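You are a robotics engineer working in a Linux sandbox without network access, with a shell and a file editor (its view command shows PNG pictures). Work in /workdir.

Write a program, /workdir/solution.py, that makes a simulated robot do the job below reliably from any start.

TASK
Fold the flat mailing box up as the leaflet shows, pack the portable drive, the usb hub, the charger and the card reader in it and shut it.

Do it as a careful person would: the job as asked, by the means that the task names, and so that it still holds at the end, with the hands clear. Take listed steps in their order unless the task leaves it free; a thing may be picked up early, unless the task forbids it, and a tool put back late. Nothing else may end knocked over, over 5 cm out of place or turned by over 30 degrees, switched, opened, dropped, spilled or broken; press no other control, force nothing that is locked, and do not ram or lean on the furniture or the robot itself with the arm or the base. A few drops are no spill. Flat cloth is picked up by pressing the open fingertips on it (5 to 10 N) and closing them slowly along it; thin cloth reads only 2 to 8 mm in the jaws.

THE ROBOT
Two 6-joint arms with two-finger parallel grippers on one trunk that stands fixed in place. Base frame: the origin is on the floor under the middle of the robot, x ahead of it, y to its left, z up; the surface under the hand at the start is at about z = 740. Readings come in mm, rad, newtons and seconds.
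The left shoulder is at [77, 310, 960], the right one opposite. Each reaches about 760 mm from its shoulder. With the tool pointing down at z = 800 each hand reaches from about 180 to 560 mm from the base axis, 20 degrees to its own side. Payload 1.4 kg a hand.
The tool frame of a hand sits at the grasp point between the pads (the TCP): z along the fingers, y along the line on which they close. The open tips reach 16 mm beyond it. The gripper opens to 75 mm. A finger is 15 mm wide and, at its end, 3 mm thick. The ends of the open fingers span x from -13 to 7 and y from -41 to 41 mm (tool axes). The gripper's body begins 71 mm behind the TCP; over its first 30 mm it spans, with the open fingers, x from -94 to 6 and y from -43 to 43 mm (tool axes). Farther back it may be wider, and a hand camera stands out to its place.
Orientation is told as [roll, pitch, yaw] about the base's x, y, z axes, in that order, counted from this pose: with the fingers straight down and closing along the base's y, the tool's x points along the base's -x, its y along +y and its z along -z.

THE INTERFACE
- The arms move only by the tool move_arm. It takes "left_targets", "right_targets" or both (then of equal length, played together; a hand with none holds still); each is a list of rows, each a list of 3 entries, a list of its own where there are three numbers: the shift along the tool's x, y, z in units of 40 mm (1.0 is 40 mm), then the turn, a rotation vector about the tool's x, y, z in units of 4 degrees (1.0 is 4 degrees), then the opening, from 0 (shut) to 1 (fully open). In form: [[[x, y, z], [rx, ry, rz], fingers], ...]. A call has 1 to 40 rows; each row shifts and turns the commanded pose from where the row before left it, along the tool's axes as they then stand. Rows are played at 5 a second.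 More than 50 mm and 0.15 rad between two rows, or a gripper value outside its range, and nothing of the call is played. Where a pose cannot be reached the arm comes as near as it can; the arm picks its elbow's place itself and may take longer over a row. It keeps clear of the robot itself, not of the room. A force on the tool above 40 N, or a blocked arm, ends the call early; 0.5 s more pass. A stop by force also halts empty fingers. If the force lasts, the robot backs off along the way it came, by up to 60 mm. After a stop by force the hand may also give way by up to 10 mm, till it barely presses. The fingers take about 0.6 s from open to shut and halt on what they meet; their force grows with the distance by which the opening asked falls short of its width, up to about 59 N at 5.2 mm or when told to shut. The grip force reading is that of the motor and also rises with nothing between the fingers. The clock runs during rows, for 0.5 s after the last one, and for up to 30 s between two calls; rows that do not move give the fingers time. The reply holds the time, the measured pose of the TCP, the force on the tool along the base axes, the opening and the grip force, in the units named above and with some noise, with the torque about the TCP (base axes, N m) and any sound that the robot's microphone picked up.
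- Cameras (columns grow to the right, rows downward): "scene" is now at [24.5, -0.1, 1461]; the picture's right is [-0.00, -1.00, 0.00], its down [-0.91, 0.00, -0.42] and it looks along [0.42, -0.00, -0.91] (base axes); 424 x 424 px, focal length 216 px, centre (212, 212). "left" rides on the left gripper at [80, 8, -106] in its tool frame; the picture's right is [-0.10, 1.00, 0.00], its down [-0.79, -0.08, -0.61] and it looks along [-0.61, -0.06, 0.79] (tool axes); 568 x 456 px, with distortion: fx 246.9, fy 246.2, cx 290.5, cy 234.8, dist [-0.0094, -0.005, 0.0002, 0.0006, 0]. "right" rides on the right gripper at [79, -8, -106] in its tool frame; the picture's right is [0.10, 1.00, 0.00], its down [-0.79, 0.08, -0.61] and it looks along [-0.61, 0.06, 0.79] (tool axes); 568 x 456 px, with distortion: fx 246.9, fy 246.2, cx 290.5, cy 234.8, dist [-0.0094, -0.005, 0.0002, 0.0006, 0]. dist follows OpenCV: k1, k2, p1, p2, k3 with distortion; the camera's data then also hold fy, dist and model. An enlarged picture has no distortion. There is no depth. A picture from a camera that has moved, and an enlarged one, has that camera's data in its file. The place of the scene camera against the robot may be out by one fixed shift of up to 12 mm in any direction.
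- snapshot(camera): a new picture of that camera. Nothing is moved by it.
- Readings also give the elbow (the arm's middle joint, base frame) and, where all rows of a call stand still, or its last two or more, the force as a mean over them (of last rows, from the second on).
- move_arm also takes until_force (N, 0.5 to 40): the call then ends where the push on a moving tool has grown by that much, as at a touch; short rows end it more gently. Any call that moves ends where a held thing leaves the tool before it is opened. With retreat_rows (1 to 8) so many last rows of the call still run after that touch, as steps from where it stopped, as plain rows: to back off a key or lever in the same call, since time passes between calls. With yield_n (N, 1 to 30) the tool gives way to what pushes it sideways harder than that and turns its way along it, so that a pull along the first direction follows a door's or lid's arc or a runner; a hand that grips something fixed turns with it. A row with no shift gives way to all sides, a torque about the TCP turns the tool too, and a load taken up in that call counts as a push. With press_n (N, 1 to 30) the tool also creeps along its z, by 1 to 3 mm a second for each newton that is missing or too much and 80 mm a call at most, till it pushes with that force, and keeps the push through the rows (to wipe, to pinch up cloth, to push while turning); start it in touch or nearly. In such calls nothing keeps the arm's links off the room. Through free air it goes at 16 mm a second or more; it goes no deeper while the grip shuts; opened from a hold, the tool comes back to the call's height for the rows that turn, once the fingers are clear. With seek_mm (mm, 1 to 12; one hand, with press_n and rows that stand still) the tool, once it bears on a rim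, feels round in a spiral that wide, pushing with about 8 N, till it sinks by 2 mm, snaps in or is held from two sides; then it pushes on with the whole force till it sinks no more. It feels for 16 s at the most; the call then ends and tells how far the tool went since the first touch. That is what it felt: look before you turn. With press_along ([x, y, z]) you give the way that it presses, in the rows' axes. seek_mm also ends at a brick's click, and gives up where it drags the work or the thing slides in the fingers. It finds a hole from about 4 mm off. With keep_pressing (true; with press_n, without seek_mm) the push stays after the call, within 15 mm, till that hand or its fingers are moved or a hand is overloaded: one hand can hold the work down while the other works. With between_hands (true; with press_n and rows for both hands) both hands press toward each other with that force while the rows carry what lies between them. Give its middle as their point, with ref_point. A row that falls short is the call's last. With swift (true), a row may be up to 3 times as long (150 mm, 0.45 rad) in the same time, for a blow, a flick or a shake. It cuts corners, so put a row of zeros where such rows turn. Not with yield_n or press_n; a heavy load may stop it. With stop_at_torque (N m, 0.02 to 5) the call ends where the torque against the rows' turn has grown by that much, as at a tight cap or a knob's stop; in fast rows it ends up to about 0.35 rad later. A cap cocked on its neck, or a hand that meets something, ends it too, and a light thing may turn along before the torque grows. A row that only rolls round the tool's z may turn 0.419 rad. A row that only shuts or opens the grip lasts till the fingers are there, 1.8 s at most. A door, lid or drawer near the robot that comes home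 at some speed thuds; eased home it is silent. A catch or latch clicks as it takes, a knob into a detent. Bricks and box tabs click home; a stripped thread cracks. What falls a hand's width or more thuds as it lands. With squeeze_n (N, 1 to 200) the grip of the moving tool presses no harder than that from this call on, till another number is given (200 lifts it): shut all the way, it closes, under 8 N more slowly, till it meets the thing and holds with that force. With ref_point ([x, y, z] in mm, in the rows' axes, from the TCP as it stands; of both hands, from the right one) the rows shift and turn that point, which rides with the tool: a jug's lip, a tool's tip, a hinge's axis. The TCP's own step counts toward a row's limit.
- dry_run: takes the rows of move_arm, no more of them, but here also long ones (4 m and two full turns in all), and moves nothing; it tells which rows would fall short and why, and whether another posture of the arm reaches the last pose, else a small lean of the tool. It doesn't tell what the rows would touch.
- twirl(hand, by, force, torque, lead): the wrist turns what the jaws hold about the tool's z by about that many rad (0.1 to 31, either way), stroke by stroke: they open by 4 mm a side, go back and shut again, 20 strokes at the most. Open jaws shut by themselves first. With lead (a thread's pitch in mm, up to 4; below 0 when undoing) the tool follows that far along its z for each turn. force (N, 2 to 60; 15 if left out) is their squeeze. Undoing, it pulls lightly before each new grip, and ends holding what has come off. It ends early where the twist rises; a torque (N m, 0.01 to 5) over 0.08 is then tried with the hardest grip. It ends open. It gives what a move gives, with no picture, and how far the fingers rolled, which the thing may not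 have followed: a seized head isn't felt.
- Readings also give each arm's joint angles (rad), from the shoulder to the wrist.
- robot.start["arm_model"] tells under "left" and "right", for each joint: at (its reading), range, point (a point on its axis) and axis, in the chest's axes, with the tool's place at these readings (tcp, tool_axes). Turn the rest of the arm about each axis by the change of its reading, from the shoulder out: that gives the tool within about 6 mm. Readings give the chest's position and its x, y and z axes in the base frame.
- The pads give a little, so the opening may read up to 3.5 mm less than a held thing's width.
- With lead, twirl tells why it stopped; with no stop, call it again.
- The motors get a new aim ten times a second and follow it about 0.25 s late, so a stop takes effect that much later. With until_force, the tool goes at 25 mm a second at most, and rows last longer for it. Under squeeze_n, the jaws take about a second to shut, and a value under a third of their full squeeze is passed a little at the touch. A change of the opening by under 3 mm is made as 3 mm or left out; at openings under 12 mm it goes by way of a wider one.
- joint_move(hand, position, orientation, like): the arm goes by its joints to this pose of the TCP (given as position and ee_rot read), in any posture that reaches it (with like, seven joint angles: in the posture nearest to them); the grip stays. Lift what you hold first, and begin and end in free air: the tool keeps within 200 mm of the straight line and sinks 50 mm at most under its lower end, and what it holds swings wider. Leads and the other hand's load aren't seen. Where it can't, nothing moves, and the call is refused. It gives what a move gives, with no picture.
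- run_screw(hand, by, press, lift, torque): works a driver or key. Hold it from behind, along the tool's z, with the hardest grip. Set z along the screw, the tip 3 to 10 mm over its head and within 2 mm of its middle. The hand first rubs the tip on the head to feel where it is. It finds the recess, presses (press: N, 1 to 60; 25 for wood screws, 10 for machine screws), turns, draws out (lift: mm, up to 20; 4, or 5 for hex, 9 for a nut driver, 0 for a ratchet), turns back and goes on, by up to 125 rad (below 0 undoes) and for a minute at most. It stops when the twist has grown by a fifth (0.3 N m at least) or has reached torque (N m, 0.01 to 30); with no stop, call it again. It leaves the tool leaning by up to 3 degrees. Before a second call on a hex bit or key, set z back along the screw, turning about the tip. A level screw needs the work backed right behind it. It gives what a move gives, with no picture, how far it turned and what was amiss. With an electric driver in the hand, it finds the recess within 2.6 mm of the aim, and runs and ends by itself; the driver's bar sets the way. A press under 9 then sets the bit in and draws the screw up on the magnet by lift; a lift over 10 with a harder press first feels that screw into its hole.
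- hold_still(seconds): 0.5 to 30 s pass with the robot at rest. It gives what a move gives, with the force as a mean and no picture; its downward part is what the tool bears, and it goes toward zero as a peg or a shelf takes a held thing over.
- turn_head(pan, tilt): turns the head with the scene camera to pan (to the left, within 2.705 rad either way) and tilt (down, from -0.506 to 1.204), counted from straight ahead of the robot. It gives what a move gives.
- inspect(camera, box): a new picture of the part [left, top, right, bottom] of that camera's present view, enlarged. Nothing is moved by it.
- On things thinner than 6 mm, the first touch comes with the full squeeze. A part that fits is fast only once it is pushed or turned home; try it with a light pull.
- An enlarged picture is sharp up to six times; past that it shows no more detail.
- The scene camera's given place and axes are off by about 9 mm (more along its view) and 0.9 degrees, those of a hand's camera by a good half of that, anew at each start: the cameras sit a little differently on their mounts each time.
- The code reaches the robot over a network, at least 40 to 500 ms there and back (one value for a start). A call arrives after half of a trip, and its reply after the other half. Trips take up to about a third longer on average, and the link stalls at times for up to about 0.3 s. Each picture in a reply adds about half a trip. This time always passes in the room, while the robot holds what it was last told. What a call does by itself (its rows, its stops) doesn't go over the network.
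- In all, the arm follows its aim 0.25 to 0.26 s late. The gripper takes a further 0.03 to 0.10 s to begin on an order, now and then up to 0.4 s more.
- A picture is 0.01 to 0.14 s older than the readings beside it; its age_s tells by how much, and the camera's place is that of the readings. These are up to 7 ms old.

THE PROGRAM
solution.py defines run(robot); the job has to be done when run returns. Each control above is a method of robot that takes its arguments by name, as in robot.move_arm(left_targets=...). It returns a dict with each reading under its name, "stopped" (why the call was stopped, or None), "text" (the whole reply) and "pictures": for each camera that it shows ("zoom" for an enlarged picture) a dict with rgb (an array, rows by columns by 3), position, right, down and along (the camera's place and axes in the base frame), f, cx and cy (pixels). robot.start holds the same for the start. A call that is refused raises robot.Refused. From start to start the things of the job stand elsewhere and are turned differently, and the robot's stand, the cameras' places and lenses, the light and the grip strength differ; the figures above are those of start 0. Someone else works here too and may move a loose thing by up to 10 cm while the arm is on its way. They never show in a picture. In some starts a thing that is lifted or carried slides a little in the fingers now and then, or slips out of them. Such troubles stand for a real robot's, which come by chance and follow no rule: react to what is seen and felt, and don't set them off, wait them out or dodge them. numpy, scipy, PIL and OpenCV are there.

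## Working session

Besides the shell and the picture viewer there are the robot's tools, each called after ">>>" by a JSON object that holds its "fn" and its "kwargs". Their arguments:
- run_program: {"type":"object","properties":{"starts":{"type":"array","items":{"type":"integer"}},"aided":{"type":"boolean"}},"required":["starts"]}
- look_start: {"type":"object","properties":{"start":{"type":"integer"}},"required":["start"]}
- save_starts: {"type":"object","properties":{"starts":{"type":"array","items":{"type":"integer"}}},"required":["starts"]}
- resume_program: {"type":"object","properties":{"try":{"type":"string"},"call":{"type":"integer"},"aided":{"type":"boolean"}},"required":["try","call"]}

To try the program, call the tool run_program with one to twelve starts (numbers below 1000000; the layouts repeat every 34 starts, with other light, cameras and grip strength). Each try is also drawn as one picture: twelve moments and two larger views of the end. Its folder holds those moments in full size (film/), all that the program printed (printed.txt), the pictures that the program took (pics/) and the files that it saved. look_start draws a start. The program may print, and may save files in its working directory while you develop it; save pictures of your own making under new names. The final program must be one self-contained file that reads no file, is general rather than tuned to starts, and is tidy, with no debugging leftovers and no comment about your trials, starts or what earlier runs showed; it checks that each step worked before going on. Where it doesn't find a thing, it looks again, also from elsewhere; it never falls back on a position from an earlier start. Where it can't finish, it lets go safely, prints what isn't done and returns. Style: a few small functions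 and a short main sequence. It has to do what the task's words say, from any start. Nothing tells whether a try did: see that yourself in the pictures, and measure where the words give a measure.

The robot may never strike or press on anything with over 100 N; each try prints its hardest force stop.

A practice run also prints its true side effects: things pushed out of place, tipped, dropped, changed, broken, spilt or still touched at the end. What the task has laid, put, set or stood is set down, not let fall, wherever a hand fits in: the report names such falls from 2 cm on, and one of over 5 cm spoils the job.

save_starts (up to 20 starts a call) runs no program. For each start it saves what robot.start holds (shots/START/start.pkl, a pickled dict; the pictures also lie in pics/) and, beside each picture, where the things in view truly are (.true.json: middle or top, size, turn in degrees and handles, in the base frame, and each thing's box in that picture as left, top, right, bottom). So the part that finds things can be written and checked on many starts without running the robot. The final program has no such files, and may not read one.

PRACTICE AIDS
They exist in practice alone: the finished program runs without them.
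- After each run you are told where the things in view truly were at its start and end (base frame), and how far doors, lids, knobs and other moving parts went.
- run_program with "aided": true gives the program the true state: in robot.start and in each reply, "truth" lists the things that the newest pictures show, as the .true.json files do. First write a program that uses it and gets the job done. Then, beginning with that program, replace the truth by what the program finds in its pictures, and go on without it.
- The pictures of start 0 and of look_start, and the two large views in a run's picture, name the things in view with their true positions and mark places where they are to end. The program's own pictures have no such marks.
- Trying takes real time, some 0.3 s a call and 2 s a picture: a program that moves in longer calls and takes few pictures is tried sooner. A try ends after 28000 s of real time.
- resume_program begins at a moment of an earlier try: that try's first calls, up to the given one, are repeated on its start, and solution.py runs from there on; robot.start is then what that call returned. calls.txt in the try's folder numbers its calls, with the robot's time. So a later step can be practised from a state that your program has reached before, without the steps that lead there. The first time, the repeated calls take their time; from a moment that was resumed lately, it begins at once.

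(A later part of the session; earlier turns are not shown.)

```bash
cd /workdir && grep -n "lay_lid_back" runs/095_start3/trace.txt | head -2; awk '/lay_lid_back/{f=1} f' runs/095_start3/trace.txt | cut -c1-230 | head -170
```

```text
270:461 lay_lid_back:1552 r[179 -74 4] lag[8 4 6] F[-3 -1 3] BW=0 
271:462 lay_lid_back:1554 r[156 -71 71] lag[3 1 5] F[1 0 -1] BW=8 
461 lay_lid_back:1552 r[179 -74 4] lag[8 4 6] F[-3 -1 3] BW=0 
462 lay_lid_back:1554 r[156 -71 71] lag[3 1 5] F[1 0 -1] BW=8 
463 lift_off:971 l[-66 61 79] lag[-2 -1 1] F[1 0 -1]  
465 t737 LOOK q0.86 [344.8  -6.8   0.8] true-[ 6.2 -1.2  0.2] BW=6(nan) L=0(nan) 0.5s
468 come_down:976 l[191 152 11] lag[-1 -3 2] F[-1 0 1]  
469 touch_table:982 l[190 153 0] lag[0 -4 3] F[1 1 5]  
470 fold_flap:1587 l[192 136 1] lag[-2 -9 0] F[0 3 4]  
471 fold_flap:1588 r[180 -48 29] lag[0 3 3] F[0 0 1]  
472 fold_flap:1589 r[176 -50 1] lag[4 5 1] F[-1 -2 5] l[191 126 3] lag[-1 1 -1] F[1 0 -1] LLW=8 L=-1 BW=1 @350,-9,0 tilt2 dri:356,47,16,y-90,t2 hub:357,-7,15,y-89,t2 cha:382,-67,14,y-180,t2 
473 fold_flap:1591 r[172 -51 -6] lag[8 6 8] F[-2 -1 16] l[191 125 3] lag[-1 2 -1] F[0 1 -1] LLW=15 dri:356,48,12,y-90 hub:357,-7,12,y-89 
474 sweep:1572 l[191 122 5] lag[-1 -8 6] F[1 7 -2]  
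475 sweep:1572 l[191 121 9] lag[-1 -8 4] F[0 8 -4] LLW=21 
476 sweep:1572 l[192 111 22] lag[-2 0 -6] F[1 7 -3] LLW=46 cha:382,-67,13,y180 
477 sweep:1572 l[193 95 31] lag[-3 8 -6] F[1 4 -4] LLW=85 
478 sweep:1572 l[192 87 29] lag[-2 0 -1] F[0 4 0] LLW=103 
479 sweep:1572 l[191 82 27] lag[-1 -3 -1] F[-2 5 2] LLW=112 
480 sweep:1572 l[191 77 24] lag[-1 -2 -1] F[-1 4 3] LLW=124 
481 sweep:1572 l[191 72 20] lag[-1 -2 0] F[-2 5 3] LLW=139 
482 sweep:1572 l[191 71 18] lag[-1 -1 1] F[-2 3 3] LLW=144 
483 fold_flap:1598 l[185 72 -4] lag[5 -5 11] F[1 0 22] LLW=172 
484 fold_flap:1604 l[191 103 68] lag[-1 -2 2] F[2 0 -1] LLW=95 
485 lift_off:971 r[180 -47 79] lag[0 2 1] F[2 0 0] BW=4 @352,-9,0 cha:383,-66,13,y-180 
487 t773 LOOK q0.84 [345.   -7.8   0. ] true-[ 7.  -1.2  0. ] LLW=102(nan) BW=3(nan) 0.7s
490 come_down:976 r[190 -152 11] lag[0 3 2] F[-1 0 2]  
491 touch_table:982 r[188 -153 0] lag[2 4 3] F[0 -1 5]  
492 fold_flap:1587 r[190 -128 2] lag[0 1 0] F[1 -1 1]  
493 fold_flap:1588 l[180 49 28] lag[0 -4 4] F[-1 0 1]  
494 fold_flap:1589 l[172 52 0] lag[8 -7 2] F[-4 2 7] r[191 -127 2] lag[-1 0 -1] F[0 -1 0] RLW=8 BW=0 @352,-8,0 tilt1 
495 fold_flap:1591 l[169 54 -5] lag[11 -9 7] F[-2 2 18] r[191 -127 3] lag[-1 0 -2] F[0 -2 -2] RLW=12 
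496 sweep:1572 r[192 -122 6] lag[-2 9 5] F[2 -10 -2] RLW=14 @353,-9,1 
497 sweep:1572 r[193 -120 10] lag[-3 8 4] F[3 -8 -4] RLW=20 dri:359,48,11,y-89 hub:360,-7,12,y-89 rea:330,-71,11,y-179 
498 sweep:1572 r[195 -111 23] lag[-5 1 -7] F[1 -7 0] RLW=45 cha:386,-66,13,y-179 
499 sweep:1572 r[196 -88 36] lag[-6 -13 -11] F[3 -4 -3] RLW=94 
500 sweep:1572 r[192 -81 29] lag[-2 -1 -1] F[-2 -2 1] RLW=111 
501 sweep:1572 r[191 -74 25] lag[-1 0 -1] F[-2 -4 2] RLW=126 
502 sweep:1572 r[191 -69 20] lag[-1 0 -1] F[0 -4 3] RLW=141 
   TROUBLE in play: stopped in row 7 (right hand): the arm was blocked (hand on something outside); the commanded pose is now the measured one
503 fold_flap:1598 r[194 -64 9] lag[0 0 0] F[-1 -1 3] RLW=167 @356,-9,2 cha:389,-65,13,y-178 rea:334,-71,11,y-177  stopped in row 7 (right hand): the arm was blocked (hand on something outside); the commanded pose is now the measu
folding the lid wings: stopped in row 7 (right hand): the arm was blocked (hand on something outside); the commanded pose is now the measured one
504 let_go:706 l[151 67 100] lag[32 -16 -93] F[1 0 -1]  
506 let_go:706 r[167 -86 104] lag[28 22 -95] F[-1 0 -1] RLW=97 BW=4 @354,-8,2 
509 t809 LOOK q0.85 [347.5  -6.8   2.2] true-[ 6.5 -1.2 -0.2] RLW=96(nan) BW=2(nan) 0.7s
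511 come_down:976 l[0 102 22] lag[0 2 1] F[1 1 1] o38.1  
512 grip_wall:1002 l[-1 104 20] lag[1 -1 3] F[-1 1 2] o2.1 LS=89 BW=6 @354,-6,3 tilt3 dri:358,52,14,y-88,t3 hub:360,-3,18,y-88,t3 cha:387,-61,22,y-178,t3 rea:332,-67,21,y-177,t3 
513 grip_wall:1005 l[-1 104 20] lag[1 0 3] F[0 1 0] o2.1 @354,-6,3 tilt3 
514 slide_box:1026 l[146 63 21] lag[-7 -1 2] F[-1 2 0] o2.1 @396,61,-89 tilt2 dri:453,55,13,y-179,t2 hub:399,55,15,y-180,t2 cha:340,30,18,y90,t2 rea:336,85,16,y91,t2 
515 release_wall:1009 l[0 106 80] lag[0 -2 -2] F[2 2 1] o30.3 hub:399,55,12,y180 cha:340,31,13,y90 rea:336,85,11,y91 
517 t826 LOOK q0.80 [390.2  60.8 -88.8] true-[ 5.8  0.2 -0.2]  0.3s
520 come_down:976 r[306 -1 10] lag[-3 1 3] F[0 -1 1]  
521 touch_table:982 r[306 -2 1] lag[-3 2 2] F[0 -1 5]  
522 fold_flap:1587 r[282 2 3] lag[-1 -2 -1] F[1 1 -2]  
523 fold_flap:1588 l[182 0 29] lag[1 0 3] F[-1 0 1]  
524 fold_flap:1589 l[178 -5 3] lag[5 5 -1] F[-3 -1 6] r[277 0 6] lag[4 0 -3] F[2 0 -4] L=3 LF=7 BW=0 
   TROUBLE in play: stopped in row 5 (left hand): the arm was blocked (hand on something outside); the commanded pose is now the measured one
525 fold_flap:1591 l[184 0 5] lag[0 0 0] F[0 0 2] r[279 3 3] lag[0 0 0] F[-1 -1 -1] L=0 LF=5  stopped in row 5 (left hand): the arm was blocked (hand on something outside); the commanded pose is now the measured one
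folding the tuck flap: stopped in row 5 (left hand): the arm was blocked (hand on something outside); the commanded pose is now the measured one
526 let_go:706 l[150 -14 94] lag[34 14 -89] F[0 -1 -1] BW=4 
528 let_go:706 r[310 -6 107] lag[-31 9 -104] F[-1 0 -1]  
531 t853 LOOK q0.80 [390.2  60.5 -88.8] true-[ 5.8  0.5 -0.2] LF=19(4) BW=0(nan) 0.4s
534 come_down:976 r[306 -1 11] lag[-3 1 2] F[0 -1 1]  
535 touch_table:982 r[306 -2 1] lag[-3 2 2] F[0 -1 5]  
536 fold_flap:1587 r[283 2 3] lag[-2 -2 0] F[1 2 -2]  
537 fold_flap:1588 l[181 1 30] lag[2 -1 2] F[0 0 0]  
538 fold_flap:1589 l[177 -4 2] lag[6 4 0] F[-4 -3 7] r[277 -2 6] lag[4 2 -3] F[1 0 -3] L=2 LF=10 BW=-0 hub:398,55,12,y-180 
539 fold_flap:1591 l[173 -10 -8] lag[10 10 10] F[0 0 21] r[276 -2 6] lag[5 2 -3] F[1 0 -5] L=0 LF=17 
540 sweep:1572 r[262 -1 24] lag[4 1 -11] F[7 0 0] LF=54 
541 sweep:1572 r[254 0 27] lag[0 0 -1] F[6 0 -1] LF=72 
542 sweep:1572 r[249 0 29] lag[-2 0 0] F[5 0 0] LF=84 
543 fold_flap:1604 r[301 0 71] lag[0 0 -1] F[0 -1 -1] LF=40 
544 lift_off:971 l[182 2 82] lag[1 -2 -2] F[0 -1 -1] BW=4 
546 t881 LOOK q0.83 [389.8  59.2 -88.8] true-[ 6.2  1.8 -0.2] LF=52(40) BW=2(nan) 0.3s
548 hold_down:966 l[-69 -1 55] lag[1 1 2] F[0 -1 1]  
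549 hold_down:967 l[-70 -1 44] lag[2 1 3] F[-1 -1 12]  
551 come_down:976 r[299 -1 6] lag[-3 1 2] F[0 1 0]  
552 swing_lid_over:1650 r[228 0 7] lag[0 0 1] F[2 2 -2] LF=43 
553 swing_lid_over:1651 r[13 -2 148] lag[1 2 2] F[3 -1 1] LF=40 L=28 
554 swing_lid_over:1653 r[4 -4 83] lag[5 4 0] F[0 0 2] L=60 BW=91 
555 swing_lid_over:1654 l[-124 2 127] lag[-1 -2 -2] F[1 0 -1] RBE=91 
556 shut_lid:1661 l[-27 2 110] lag[-1 -2 -1] F[0 1 2] o41.4  GAP21
557 shut_lid:1662 l[-37 0 97] lag[6 0 5] F[2 2 1] o41.4 r[18 -5 85] lag[-3 5 8] F[-1 0 -1] L=65 
558 shut_lid:1664 r[82 -2 34] lag[-1 2 1] F[0 1 0]  
559 shut_lid:1668 l[-36 -1 95] lag[6 1 5] F[1 1 2] o38.4 r[69 1 37] lag[3 -1 -2] F[1 -1 0] LF=47 BW=88 L=69 
560 shut_lid:1668 l[-34 -1 92] lag[5 1 4] F[-2 2 2] o35.7 r[68 1 37] lag[2 -1 -2] F[4 -1 0] LF=66 
561 shut_lid:1668 l[-34 -2 86] lag[4 2 7] F[-5 1 3] o33.0 r[67 1 37] lag[1 -1 -2] F[7 0 1] LF=82 L=74 
562 shut_lid:1668 l[-36 -1 89] lag[6 1 2] F[-9 0 5] o30.6 r[67 1 37] lag[0 -1 -2] F[8 0 1] LF=80 L=77 
563 shut_lid:1668 l[-36 -1 90] lag[5 1 -4] F[-11 1 6] o30.3 r[67 1 37] lag[-1 -1 -2] F[11 -2 3] LF=78 BW=86 LBE=91 
564 shut_lid:1668 l[-38 -1 90] lag[5 1 -11] F[-12 -1 9] o30.3 r[68 1 37] lag[-1 -1 -2] F[11 -1 1] L=79 LBE=89 RBE=89 
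565 shut_lid:1668 l[-38 -1 91] lag[3 1 -17] F[-13 0 13] o30.0 r[68 2 37] lag[-1 -2 -2] F[10 -2 2]  
566 shut_lid:1668 l[-38 -1 91] lag[1 1 -24] F[-13 -3 15] o32.7 r[68 2 36] lag[-1 -2 -1] F[9 -1 3]  
567 shut_lid:1673 l[-44 0 76] lag[2 0 -8] F[-3 2 7] o32.7 r[79 -2 33] lag[-3 2 2] F[0 0 0] LF=51 L=86 @396,55,-89 dri:453,49,11,y-180 hub:399,49,12,y180 cha:340,25,13,y90 rea:336,80,11,y91 
568 shut_lid:1674 r[-6 -5 57] lag[-6 5 6] F[2 0 3] LF=47 GAP20
569 shut_lid:1675 l[-150 4 121] lag[0 -4 -1] F[-1 1 -1] o33.0 LF=43 
570 shut_lid:1676 r[-6 -7 51] lag[-8 7 -3] F[3 0 17] BW=88 
571 lift_off:971 r[-10 -2 79] lag[-3 2 1] F[0 2 0] L=74 
573 t931 LOOK q0.60 [390.5  35.2 -89.2] true-[ 6.5 19.8  0.2] BW=84(nan) L=13(nan) 0.6s
574 reach_over:960 L=50 
575 hold_down:966 l[-71 0 54] lag[3 0 2] F[1 0 0] BW=51 
576 hold_down:967 l[-78 -6 34] lag[10 6 14] F[1 0 7]  
578 come_down:976 r[132 0 215] lag[-3 0 3] F[0 0 1]  
579 swing_lid_over:1650 r[115 -2 150] lag[-1 2 2] F[1 0 0]  
580 swing_lid_over:1651 r[10 -5 149] lag[4 5 1] F[2 0 0] L=60 
581 swing_lid_over:1653 r[0 1 111] lag[10 -1 -27] F[3 1 10] L=63 @399,72,-89 dri:455,63,11,y-180 hub:401,62,12,y180 cha:342,37,13,y90 rea:338,96,11,y91 
shutting the lid: the right hand is not where it should be
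582 let_go:706 l[-110 -16 132] lag[42 16 -85] F[0 0 0] BW=65 LBE=104 RBE=104 hub:401,62,12,y-180 
584 let_go:706 r[39 -10 201] lag[-30 10 -118] F[0 0 -1] L=51 hub:401,63,12,y180 
587 t957 LOOK q0.61 [393.2  53.  -89.1] true-[ 5.8 20.   0.1] BW=83(nan) L=16(nan) 0.6s
588 reach_over:960 LBE=93 
589 hold_down:966 l[-69 -2 55] lag[1 2 1] F[0 -1 1] BW=52 
590 hold_down:967 l[-76 -6 33] lag[8 6 15] F[1 0 7] RBE=91 
592 come_down:976 r[123 0 219] lag[-1 0 1] F[0 0 1]  
593 swing_lid_over:1650 r[109 -1 152] lag[-1 1 1] F[0 1 0]  
594 swing_lid_over:1651 r[10 -2 150] lag[4 2 -1] F[1 0 1] L=59 
595 swing_lid_over:1653 r[0 -3 128] lag[10 3 -45] F[6 -3 15] L=63 LLW=92 
shutting the lid: the right hand is not where it should be
596 let_go:706 l[-105 -15 138] lag[37 15 -91] F[1 -1 -1] BW=66 LBE=110 @399,74,-89 dri:456,68,11,y-179 hub:401,64,12,y-180 cha:342,44,13,y92 
598 let_go:706 r[34 -10 222] lag[-24 10 -139] F[0 0 -1] L=51 hub:401,64,12,y180 cha:341,47,13,y92 
601 t983 LOOK q0.61 [393.5  54.  -89. ] true-[ 5.5 20.   0. ] BW=83(nan) L=16(nan) 0.4s
602 reach_over:960 LBE=93 
603 hold_down:966 l[-69 0 53] lag[1 0 3] F[-1 0 1] BW=52 
604 hold_down:967 l[-76 -7 33] lag[8 7 15] F[0 0 8]  
605 come_down:975 hub:401,64,12,y-180 
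606 come_down:976 r[124 0 218] lag[-2 0 2] F[0 -1 0]  
607 swing_lid_over:1650 r[107 -1 153] lag[1 1 0] F[0 0 1]  
608 swing_lid_over:1651 r[9 -3 150] lag[5 3 -1] F[1 -2 0] L=61 
609 swing_lid_over:1653 r[-3 -1 130] lag[13 1 -47] F[6 -2 15] L=64 @401,77,-89 dri:458,74,11,y-178 hub:403,68,12,y-179 cha:343,49,13,y92 rea:340,101,11,y91 
shutting the lid: the right hand is not where it should be
610 let_go:706 l[-106 -16 136] lag[38 16 -88] F[0 2 -1] LLW=90 BW=65 LBE=111 
612 let_go:706 r[30 -9 224] lag[-20 9 -140] F[-1 -1 -1] L=51 
615 t1009 LOOK q0.62 [395.5  57.  -88.5] true-[ 5.5 20.  -0.5] BW=83(nan) L=16(nan) 0.5s
ENDED GiveUp('shutting the lid') [('plan', 8), ('shut_box', 1732), ('ensure', 1692)]
end t=1009 calls=615 real=1448 cpu=58
```

View /workdir/runs/095_start3/film.png

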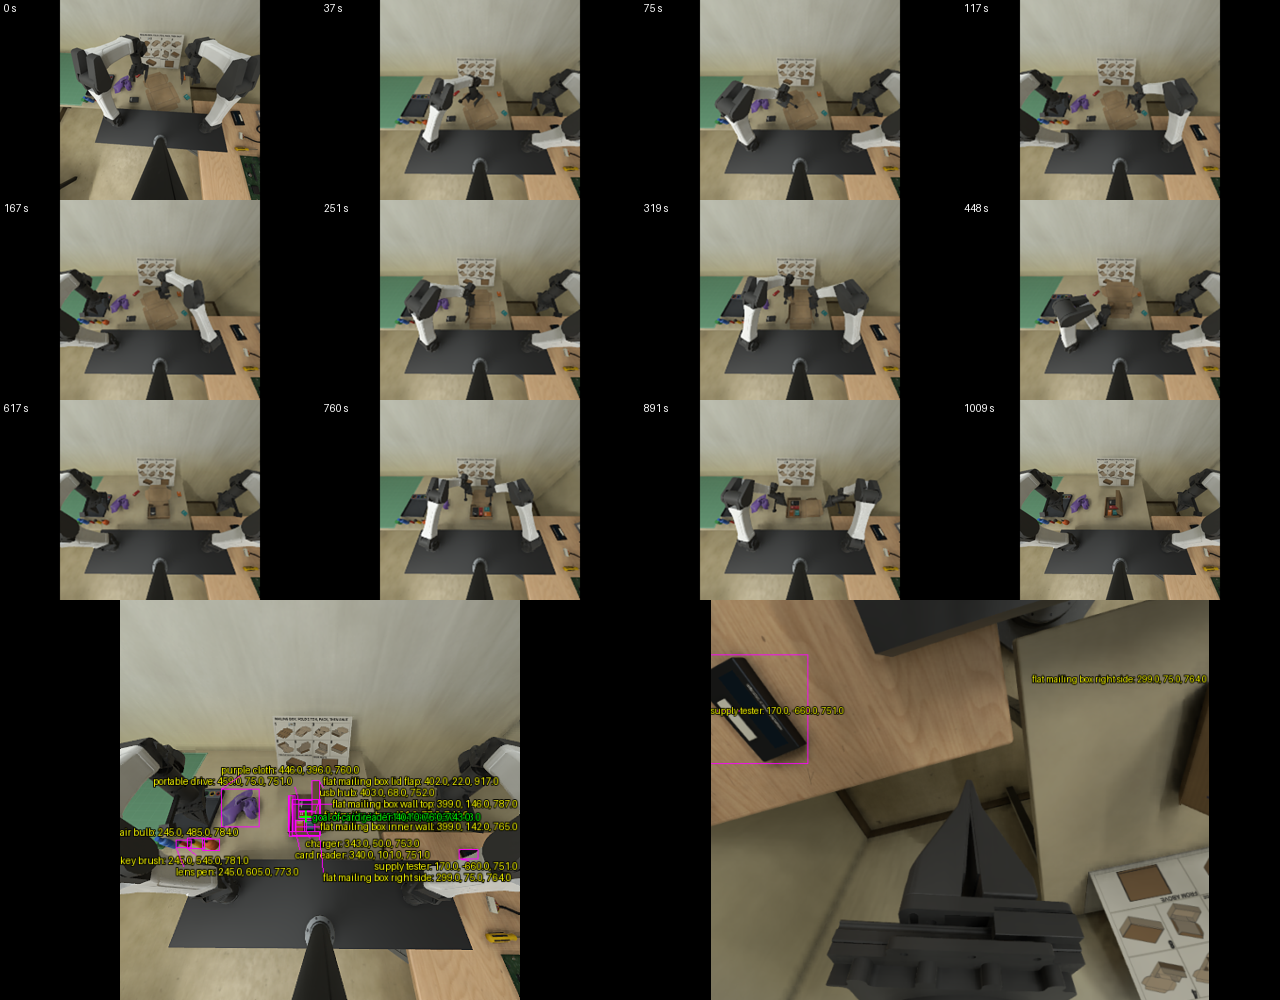

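```bash
cd /workdir && for r in 095_start2 095_start7 089_start5; do echo == $r; awk '/swing_lid_over/{f=1} f' runs/$r/trace.txt | cut -c1-200 | head -26; done
```

```text
== 095_start2
580 swing_lid_over:1650 r[230 -2 4] lag[-2 2 4] F[1 1 -1] LF=56 
581 swing_lid_over:1651 r[14 -2 146] lag[0 2 4] F[2 -1 -1] LF=53 L=30 
582 swing_lid_over:1653 r[6 -3 82] lag[3 3 2] F[-1 0 2] L=62 BW=91 
583 swing_lid_over:1654 l[-124 -1 124] lag[-1 1 1] F[0 -1 -1]  
584 shut_lid:1661 l[-25 -2 108] lag[-2 2 1] F[1 0 0] o41.5  GAP30
585 shut_lid:1662 l[-32 -3 96] lag[2 3 6] F[2 1 1] o41.5 r[17 -4 88] lag[-2 4 4] F[-1 2 0] L=65 
586 shut_lid:1664 r[84 -2 32] lag[-3 2 3] F[1 0 0]  
587 shut_lid:1668 l[-32 -3 95] lag[2 3 5] F[0 2 1] o38.6 r[71 0 33] lag[2 0 2] F[2 -2 0] LF=56 L=67 
588 shut_lid:1668 l[-31 -4 92] lag[1 4 5] F[-1 0 1] o35.8 r[70 0 34] lag[1 0 1] F[3 0 -2] LF=72 L=69 
589 shut_lid:1668 l[-30 -4 89] lag[0 4 4] F[-4 -1 3] o32.9 r[69 0 33] lag[0 0 2] F[6 -3 2] LF=90 L=71 
590 shut_lid:1668 l[-30 -4 85] lag[1 4 6] F[-5 -1 1] o30.2 r[69 0 34] lag[-1 0 1] F[8 -1 0] LF=106 L=73 
591 shut_lid:1668 l[-30 -5 81] lag[-1 5 4] F[-5 0 2] o30.2 r[68 0 34] lag[-1 0 1] F[7 0 2] LF=113 L=75 
592 shut_lid:1668 l[-31 -4 77] lag[-2 4 3] F[-5 1 2] o30.2 r[68 0 34] lag[0 0 1] F[7 -1 2] LF=115 L=77 
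593 shut_lid:1668 l[-31 -5 73] lag[-4 5 1] F[-4 1 2] o30.2 r[68 0 34] lag[0 0 1] F[6 0 1] L=79 
594 shut_lid:1668 l[-32 -4 72] lag[-5 4 -4] F[-4 -2 3] o33.1 r[69 0 33] lag[0 0 2] F[5 0 1] LF=110 
595 shut_lid:1673 l[-36 -4 71] lag[-6 4 -3] F[2 -1 3] o32.8 r[79 -2 31] lag[-3 2 4] F[-2 2 0] LF=102 BW=86 L=84 RBE=89 LBE=89 
596 shut_lid:1674 r[-6 -4 60] lag[-6 4 3] F[2 -1 4]  GAP20
597 shut_lid:1675 l[-150 -1 120] lag[0 1 0] F[0 -1 0] o33.1 LF=91 @385,65,-89 dri:441,61,11,y2 hub:384,60,12,y1 cha:330,36,13,y91 rea:325,92,11,y91 
598 shut_lid:1676 r[-7 -5 42] lag[-6 5 6] F[1 0 15] L=95 LF=84 
599 lift_off:971 r[-10 -2 76] lag[-3 2 4] F[0 0 -1]  
601 t1122 LOOK q0.83 [381.2  62.8 -88.8] true-[ 3.8  2.2 -0.2] BW=90(nan) L=92(nan) 0.5s
ALL DONE
end t=1122 calls=601 real=1555 cpu=65
== 095_start7
590 swing_lid_over:1650 r[229 -3 7] lag[-1 3 1] F[2 1 0] LF=56 
591 swing_lid_over:1651 r[13 -4 147] lag[1 4 3] F[2 -1 0] LF=52 L=32 
592 swing_lid_over:1653 r[6 -5 84] lag[4 5 0] F[0 -1 2] L=62 BW=91 
593 swing_lid_over:1654 l[-124 2 126] lag[-1 -2 -1] F[0 1 -1]  
594 shut_lid:1661 l[-27 -1 109] lag[0 1 0] F[0 0 1] o41.0  GAP29
595 shut_lid:1662 l[-34 -2 97] lag[4 2 4] F[2 1 0] o41.2 r[17 -5 89] lag[-2 5 3] F[0 1 -1] L=66 
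596 shut_lid:1664 r[82 -2 34] lag[-1 2 1] F[0 0 0]  
597 shut_lid:1668 l[-33 -2 96] lag[3 2 4] F[0 1 1] o38.2 r[72 0 34] lag[0 0 1] F[1 -1 0] LF=55 
598 shut_lid:1668 l[-31 -3 94] lag[1 3 2] F[-2 -1 1] o35.5 r[71 0 35] lag[0 0 0] F[5 0 0] LF=72 L=68 
599 shut_lid:1668 l[-30 -3 90] lag[0 3 3] F[-4 0 2] o32.5 r[68 0 35] lag[0 0 0] F[5 -1 0] LF=95 @382,60,-89 
600 shut_lid:1668 l[-30 -3 87] lag[1 3 4] F[-5 -1 2] o30.0 r[68 0 35] lag[0 0 0] F[9 -1 -1] LF=110 L=72 
601 shut_lid:1668 l[-31 -3 83] lag[-1 3 2] F[-5 0 2] o30.0 r[66 0 35] lag[1 0 0] F[8 -2 0] LF=117 L=74 @382,62,-90 dri:436,56,11,y0 hub:382,59,12,y1 cha:323,32,13,y90 rea:320,87,11,y92 
602 shut_lid:1668 l[-29 -3 80] lag[-5 3 -1] F[-5 1 2] o29.8 r[66 0 35] lag[1 0 0] F[6 -2 1] LF=123 
603 shut_lid:1668 l[-30 -3 77] lag[-6 3 -3] F[-4 0 2] o30.0 r[66 0 35] lag[2 0 0] F[5 -1 1]  
604 shut_lid:1668 l[-31 -3 72] lag[-6 3 -4] F[-1 0 2] o31.0 r[66 0 35] lag[4 0 0] F[1 1 0] LF=122 L=78 @382,64,-89 
605 shut_lid:1673 l[-37 -2 70] lag[-4 2 -2] F[1 0 2] o31.2 r[75 -2 34] lag[1 2 1] F[-1 1 0] LF=110 BW=87 L=83 dri:435,59,11,y1 rea:320,90,11,y92 
606 shut_lid:1674 r[-9 -3 61] lag[-2 3 1] F[1 0 5]  GAP17
607 shut_lid:1675 l[-149 0 119] lag[-1 0 1] F[0 0 -1] o33.8 LF=91 RBE=89 LBE=89 @382,70,-89 dri:435,65,11,y1 hub:382,68,12,y1 cha:323,41,13,y91 rea:320,96,11,y92 
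608 shut_lid:1676 r[-11 -4 53] lag[-2 4 -5] F[2 0 16] L=87 
609 lift_off:971 r[-11 -5 76] lag[-2 5 4] F[0 0 -1] @382,72,-89 
611 t1001 LOOK q0.87 [379.   76.2 -89. ] true-[ 3.  -4.2  0. ] BW=86(nan) L=88(nan) 0.6s
ALL DONE
end t=1001 calls=611 real=1482 cpu=65
== 089_start5
564 swing_lid_over:1641 r[230 -1 5] lag[-2 1 3] F[1 1 0] LF=50 
565 swing_lid_over:1642 r[10 -1 147] lag[4 1 2] F[2 -1 1] LF=46 L=30 
566 swing_lid_over:1644 r[3 0 84] lag[7 0 -1] F[-1 1 3] L=60 BW=90 
567 swing_lid_over:1645 l[-125 -2 125] lag[0 2 0] F[-1 1 -1] RBE=92 
568 shut_lid:1652 l[-25 -1 109] lag[-2 1 0] F[0 -1 0] o41.4  
569 shut_lid:1653 l[-35 -2 97] lag[5 2 5] F[2 2 0] o41.4 r[16 -5 85] lag[-1 5 7] F[0 -1 -1] L=65 
570 shut_lid:1655 r[83 -2 32] lag[-2 2 3] F[1 1 2]  
571 shut_lid:1659 l[-35 -3 94] lag[5 3 6] F[0 1 0] o38.8 r[69 1 34] lag[3 -1 1] F[0 0 0] LF=52 L=68 
572 shut_lid:1659 l[-33 -3 93] lag[3 3 3] F[-2 2 1] o35.7 r[68 1 35] lag[3 -1 0] F[4 -1 0] LF=71 BW=89 L=70 
573 shut_lid:1659 l[-32 -3 88] lag[2 3 4] F[-4 0 2] o33.1 r[67 1 35] lag[2 -1 0] F[6 -2 1] LF=90 L=72 
574 shut_lid:1659 l[-31 -3 86] lag[1 3 5] F[-7 0 2] o30.4 r[67 1 35] lag[1 -1 0] F[9 -1 1] LF=107 L=74 
575 shut_lid:1659 l[-31 -4 83] lag[-1 4 3] F[-5 1 2] o30.4 r[67 0 35] lag[1 0 0] F[8 -2 1] LF=114 L=76 
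576 shut_lid:1659 l[-32 -3 79] lag[-1 3 0] F[-5 0 1] o30.4 r[67 0 35] lag[1 0 0] F[7 -1 1] LF=117 L=78 
577 shut_lid:1659 l[-32 -3 75] lag[-3 3 -1] F[-3 0 2] o30.0 r[67 0 35] lag[1 0 0] F[6 -1 1] L=80 
578 shut_lid:1659 l[-33 -3 71] lag[-4 3 -3] F[-4 -1 2] o33.4 r[67 1 35] lag[2 -1 0] F[5 0 0] LF=112 
579 shut_lid:1664 l[-37 -3 71] lag[-4 3 -3] F[2 0 2] o33.1 r[75 -1 32] lag[1 1 3] F[0 0 0] LF=106 BW=86 L=84 RBE=89 LBE=89 
580 shut_lid:1665 r[-7 -4 61] lag[-5 4 2] F[2 0 5]  
581 shut_lid:1666 l[-148 -3 118] lag[-2 3 2] F[1 0 -1] o33.1 LF=91 @379,81,-88 dri:434,79,11,y-177 hub:379,77,12,y-178 cha:326,49,13,y93 rea:321,104,11,y-88 
582 shut_lid:1667 r[-9 -1 43] lag[-5 1 5] F[2 -1 13] L=95 LF=84 
583 lift_off:970 r[-12 -1 77] lag[-1 1 3] F[0 -1 -1]  
585 t1048 LOOK q0.84 [380.8  65.2 -88.3] true-[-1.8 15.8  0.3] BW=92(nan) L=90(nan) 0.7s
ALL DONE
end t=1048 calls=585 real=1550 cpu=70
```

```bash
cd /workdir && awk '/lay_lid_back/{f=1} f' runs/095_start1/trace.txt | cut -c1-200 | head -75; grep -h "LOOK" runs/095_start{2,7}/trace.txt runs/089_start5/trace.txt | grep -E "LF=|LW="
```

```text
450 lay_lid_back:1552 r[182 -74 6] lag[4 4 4] F[-3 -1 3] BW=0 
451 lay_lid_back:1554 r[157 -70 75] lag[2 0 1] F[0 -1 -1] BW=8 
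452 lift_off:971 l[-63 59 83] lag[-5 1 -3] F[-1 0 -1]  
454 t840 LOOK q0.84 [345.2  -9.    0.6] true-[-1.2  7.  -0.6] BW=7(nan) L=0(nan) 0.6s
457 come_down:976 l[191 150 10] lag[-1 -1 3] F[-2 -1 0]  
458 touch_table:982 l[192 150 1] lag[-2 -1 2] F[0 1 5]  
   TROUBLE in play: stopped in row 4 (left hand): the force on the tool passed its limit at 40 N (the readings are from after the stop); the commanded pose is now the measured one
459 fold_flap:1587 l[195 135 5] lag[0 0 0] F[1 0 0] BW=11 rea:320,-64,11,y180  stopped in row 4 (left hand): the force on the tool passed its limit at 40 N (the readings are from after the stop); the 
folding the lid wings: stopped in row 4 (left hand): the force on the tool passed its limit at 40 N (the readings are from after the stop); the commanded pose is now the measured one
460 let_go:706 l[179 172 98] lag[16 -37 -93] F[-1 -1 0]  
462 let_go:706 r[162 -60 178] lag[24 16 -105] F[0 -1 0]  
465 t863 LOOK q0.84 [344.8 -10.    0. ] true-[-0.8  7.  -0. ] LLW=2(nan) BW=10(nan) 0.6s
468 come_down:976 l[192 151 11] lag[-2 -2 2] F[0 1 0]  
469 touch_table:982 l[190 151 2] lag[0 -2 1] F[-1 2 6]  
470 fold_flap:1587 l[191 132 3] lag[-1 -5 0] F[-1 0 2]  
471 fold_flap:1588 r[180 -46 32] lag[0 1 0] F[0 0 1]  
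472 fold_flap:1589 r[178 -47 5] lag[2 2 -3] F[-3 -1 7] l[191 125 4] lag[-1 2 -1] F[1 0 -2] LLW=10 BW=0 @343,-4,0 tilt3 dri:349,48,19,y90,t3 hub:345,-6,17,y-90,t3 cha:376,-62,15,y1,t3 rea:320,-65,13,y-
473 fold_flap:1591 r[177 -48 0] lag[3 3 2] F[-2 -3 18] l[191 125 4] lag[-1 2 -1] F[0 2 -2] LLW=23 dri:349,49,12,y90 hub:345,-5,12,y-90 
474 sweep:1572 l[191 118 14] lag[-1 -2 -2] F[0 6 -2] LLW=38 rea:320,-65,11,y180 
475 sweep:1572 l[192 111 22] lag[-2 1 -2] F[1 4 -5] LLW=56 
476 sweep:1572 l[191 108 24] lag[-1 -4 3] F[-1 4 -2] LLW=64 
477 sweep:1572 l[191 102 26] lag[-1 -3 1] F[1 5 -3] LLW=76 
478 sweep:1572 l[191 94 27] lag[-1 -1 2] F[-1 5 -2] LLW=96 
479 sweep:1572 l[192 72 34] lag[-2 14 -6] F[-1 2 0] LLW=126 
480 sweep:1572 l[179 73 6] lag[11 0 14] F[-2 1 1] LLW=62 
481 fold_flap:1598 l[176 77 -2] lag[14 -10 9] F[-2 1 24]  
482 fold_flap:1604 l[191 104 68] lag[-1 -1 2] F[0 0 -1]  
483 lift_off:971 r[182 -44 82] lag[-2 -1 -2] F[-1 -1 -1] BW=4 
485 t900 LOOK q0.85 [345.  -10.5  -0.1] true-[-1.   6.5  0.1] LLW=61(nan) BW=4(nan) 0.6s
488 come_down:976 l[190 152 10] lag[0 -3 3] F[0 0 1]  
489 touch_table:982 l[189 152 2] lag[1 -3 1] F[-1 0 5]  
490 fold_flap:1587 l[190 129 3] lag[0 -2 0] F[0 0 1]  
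491 fold_flap:1588 r[180 -47 31] lag[0 2 1] F[0 1 1]  
492 fold_flap:1589 r[173 -49 2] lag[7 4 0] F[-3 -3 7] l[190 128 3] lag[0 -1 0] F[-1 1 0] BW=0 
493 fold_flap:1591 r[172 -52 1] lag[8 7 1] F[-3 -3 19] l[190 128 3] lag[0 -1 0] F[0 0 1]  
494 fold_flap:1595 l[186 108 18] lag[4 2 2] F[-1 1 -2] LLW=66 
495 sweep:1572 l[193 94 39] lag[-3 9 -13] F[0 2 -2] LLW=98 
496 sweep:1572 l[182 69 25] lag[8 15 3] F[-3 1 1] LLW=62 
497 sweep:1572 l[179 70 5] lag[11 0 13] F[-2 2 1]  
498 fold_flap:1598 l[175 74 -3] lag[15 -8 10] F[0 2 24]  
499 fold_flap:1604 l[194 101 71] lag[-4 0 -1] F[1 0 0]  
500 lift_off:971 r[184 -45 84] lag[-4 0 -4] F[1 0 -1] BW=4 @345,-3,0 rea:321,-65,11,y-180 
502 t933 LOOK q0.85 [345.8 -10.    0. ] true-[-0.8  7.  -0. ] LLW=61(nan) BW=4(nan) 0.5s
505 come_down:976 l[189 149 12] lag[1 0 1] F[0 0 1]  
506 touch_table:982 l[187 150 2] lag[3 -1 1] F[-2 1 5]  
507 fold_flap:1587 l[189 127 3] lag[1 0 0] F[0 0 1]  
508 fold_flap:1588 r[181 -48 32] lag[-1 3 0] F[0 0 1]  
509 fold_flap:1589 r[173 -52 2] lag[7 7 0] F[-3 -2 8] l[188 127 3] lag[2 0 0] F[0 0 1] BW=0 
510 fold_flap:1591 r[172 -53 0] lag[8 8 2] F[-4 -3 20] l[188 126 3] lag[2 1 0] F[0 0 0]  
511 fold_flap:1595 l[185 107 18] lag[5 3 3] F[2 1 -1] LLW=67 
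512 sweep:1572 l[192 94 38] lag[-2 8 -12] F[0 2 0] LLW=99 
513 sweep:1572 l[183 68 28] lag[7 16 1] F[-2 1 0] LLW=62 
514 sweep:1572 l[179 73 5] lag[11 -3 14] F[-1 1 2]  
515 fold_flap:1598 l[176 75 -1] lag[14 -10 8] F[-2 2 24]  
516 fold_flap:1604 l[191 102 68] lag[-1 -2 2] F[0 0 -1]  
517 lift_off:971 r[182 -46 83] lag[-2 1 -3] F[0 1 0] BW=4 cha:378,-61,13,y1 
519 t967 LOOK q0.85 [346.5 -10.    0.3] true-[-0.5  7.  -0.3] LLW=62(nan) BW=4(nan) 0.5s
ENDED GiveUp('folding the lid wings') [('plan', 8), ('shut_box', 1728), ('ensure', 1692)]
end t=967 calls=519 real=1361 cpu=55
527 t975 LOOK q0.83 [345. -14.  -2.] true-[3. 0. 0.] LLW=102(nan) BW=6(nan) 0.7s
549 t1015 LOOK q0.84 [346.2 -14.   -1.2] true-[2.8 0.  0.2] RLW=94(nan) BW=6(nan) 0.6s
574 t1067 LOOK q0.85 [381.   56.8 -88.4] true-[ 3.   1.2 -0.6] LF=62(53) BW=7(nan) 0.4s
539 t865 LOOK q0.82 [345.5 -10.2  -0.9] true-[ 3.5 -2.8 -0.1] LLW=102(nan) BW=4(nan) 0.6s
560 t900 LOOK q0.84 [347.   -9.8   0.6] true-[ 3.  -3.2 -0.6] RLW=94(nan) BW=4(nan) 0.5s
584 t949 LOOK q0.85 [377.8  61.8 -88.4] true-[ 4.2 -3.8 -0.6] LF=56(52) BW=6(nan) 0.5s
514 t910 LOOK q0.85 [348.2 -11.5  -0.8] true-[-1.2 13.5 -0.2] LLW=94(nan) BW=4(nan) 0.7s
534 t946 LOOK q0.84 [349.8 -10.5  -0. ] true-[-1.8 13.5  0. ] RLW=101(nan) BW=4(nan) 0.5s
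558 t996 LOOK q0.87 [380.2  56.8 -88.5] true-[-1.2 15.2 -0.5] LF=58(46) BW=4(nan) 0.3s
```

```bash
cd /workdir && for f in $(grep -l "sweep:" runs/*/trace.txt | tail -14); do echo "== $f"; grep -E "sweep:|fold_flap:" $f | python3 -c "
import sys,re
out=[]
for l in sys.stdin:
    if 'sweep:' in l:
        m=re.search(r'([lr])\[(-?\d+) (-?\d+) (-?\d+)\] lag\[(-?\d+) (-?\d+) (-?\d+)\] F\[(-?\d+) (-?\d+) (-?\d+)\]',l)
        if not m: continue
        h=m.group(1); u,v,z,lu,lv,lz,fu,fv,fz=map(int,m.groups()[1:])
        a=re.search(r'(?:LW|LF)=(-?\d+)',l); a=a.group(1) if a else '-'
        import math
        if abs(v)>40: x=abs(v)-97; f=abs(fv)
        else: x=u-251; f=fu
        out.append(f'{a}/r{math.hypot(x,z-1.3):.0f}/F{f},{fz}')
    elif out: print(' ',h,' '.join(out)); out=[]
if out: print(' ',h,' '.join(out))
"; done
```

```text
== runs/071_start0/trace.txt
  l 38/r27/F7,0 71/r30/F4,-3 78/r24/F4,0 83/r25/F5,0 96/r27/F4,0 109/r29/F5,1 126/r31/F4,2 133/r32/F4,3
  r 49/r25/F6,0 62/r25/F6,-2 72/r27/F5,-3 95/r28/F5,-2 118/r32/F4,0 132/r32/F3,2 148/r31/F3,3
== runs/072_start0/trace.txt
  r 62/r24/F7,-1 80/r23/F6,-3 102/r29/F5,-2
== runs/076_start0/trace.txt
  l 29/r28/F8,-2 70/r30/F4,-2 91/r31/F3,0 104/r32/F4,2 115/r33/F3,2 130/r34/F4,4 133/r34/F2,4 136/r34/F2,4
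  r 18/r28/F9,-3 26/r28/F9,-2 78/r35/F3,-2 101/r32/F4,2 113/r33/F4,2 126/r34/F4,3 138/r35/F2,4 139/r34/F2,4
  r 72/r26/F6,-2 92/r27/F5,-2
== runs/079_start5/trace.txt
  l 18/r27/F8,-4 29/r26/F8,-3 63/r30/F5,-1 97/r32/F4,0 110/r32/F4,3 124/r33/F3,3 138/r32/F3,2 141/r32/F1,4
  r -/r60/F1,-1
  r -/r56/F1,-1
  r -/r53/F0,0
  r -/r57/F0,-1
== runs/089_start5/trace.txt
  l 24/r26/F8,-2 44/r25/F6,-3 73/r27/F5,-2 90/r29/F5,-1 103/r29/F5,0 116/r28/F5,1 128/r29/F6,1 141/r30/F5,2 149/r30/F5,3
  r 15/r26/F9,-4 30/r25/F7,-1 58/r28/F6,-2 93/r30/F5,-2 109/r32/F4,1 127/r34/F3,3 141/r34/F2,3
  r 56/r24/F7,-2 72/r24/F6,-2 87/r25/F5,-2 95/r26/F5,-1
== runs/095_start1/trace.txt
  l 38/r25/F6,-2 56/r25/F4,-5 64/r25/F4,-2 76/r25/F5,-3 96/r26/F5,-2 126/r41/F2,0 62/r24/F1,1
  l 98/r38/F2,-2 62/r37/F1,1 -/r27/F2,1
  l 99/r37/F2,0 62/r39/F1,0 -/r24/F1,2
== runs/095_start2/trace.txt
  l -/r24/F8,-2 31/r22/F7,-2 64/r27/F5,-2 94/r31/F5,-1 107/r30/F4,2 121/r31/F5,2 139/r32/F4,2 144/r31/F3,3
  r 15/r27/F9,-3 21/r26/F10,-3 52/r28/F6,-1 85/r29/F4,-3 103/r29/F5,1 116/r30/F4,3 130/r30/F5,3 140/r30/F4,3 142/r30/F2,4
  r 46/r22/F8,1 58/r22/F6,-4 71/r23/F5,-5 91/r26/F6,-2 107/r27/F5,0
== runs/095_start3/trace.txt
  l -/r25/F7,-2 21/r25/F8,-4 46/r25/F7,-3 85/r30/F4,-4 103/r29/F4,0 112/r30/F5,2 124/r30/F4,3 139/r31/F5,3 144/r31/F3,3
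  r 14/r25/F10,-2 20/r25/F8,-4 45/r26/F7,0 94/r36/F4,-3 111/r32/F2,1 126/r33/F4,2 141/r34/F4,3
  r 54/r25/F7,0 72/r26/F6,-1 84/r28/F5,0
== runs/095_start7/trace.txt
  l 27/r24/F8,-2 54/r26/F6,-2 72/r28/F5,-1 89/r28/F4,-2 102/r29/F6,0 118/r30/F5,0 132/r31/F5,2 147/r31/F4,3 150/r32/F4,3
  r 16/r26/F7,-3 20/r25/F8,-3 34/r26/F9,-2 85/r34/F4,-2 103/r30/F3,0 115/r31/F4,4 131/r32/F4,3 140/r32/F4,4
  r 58/r21/F8,-1 65/r23/F6,-4 79/r23/F6,-3 106/r33/F4,0
```

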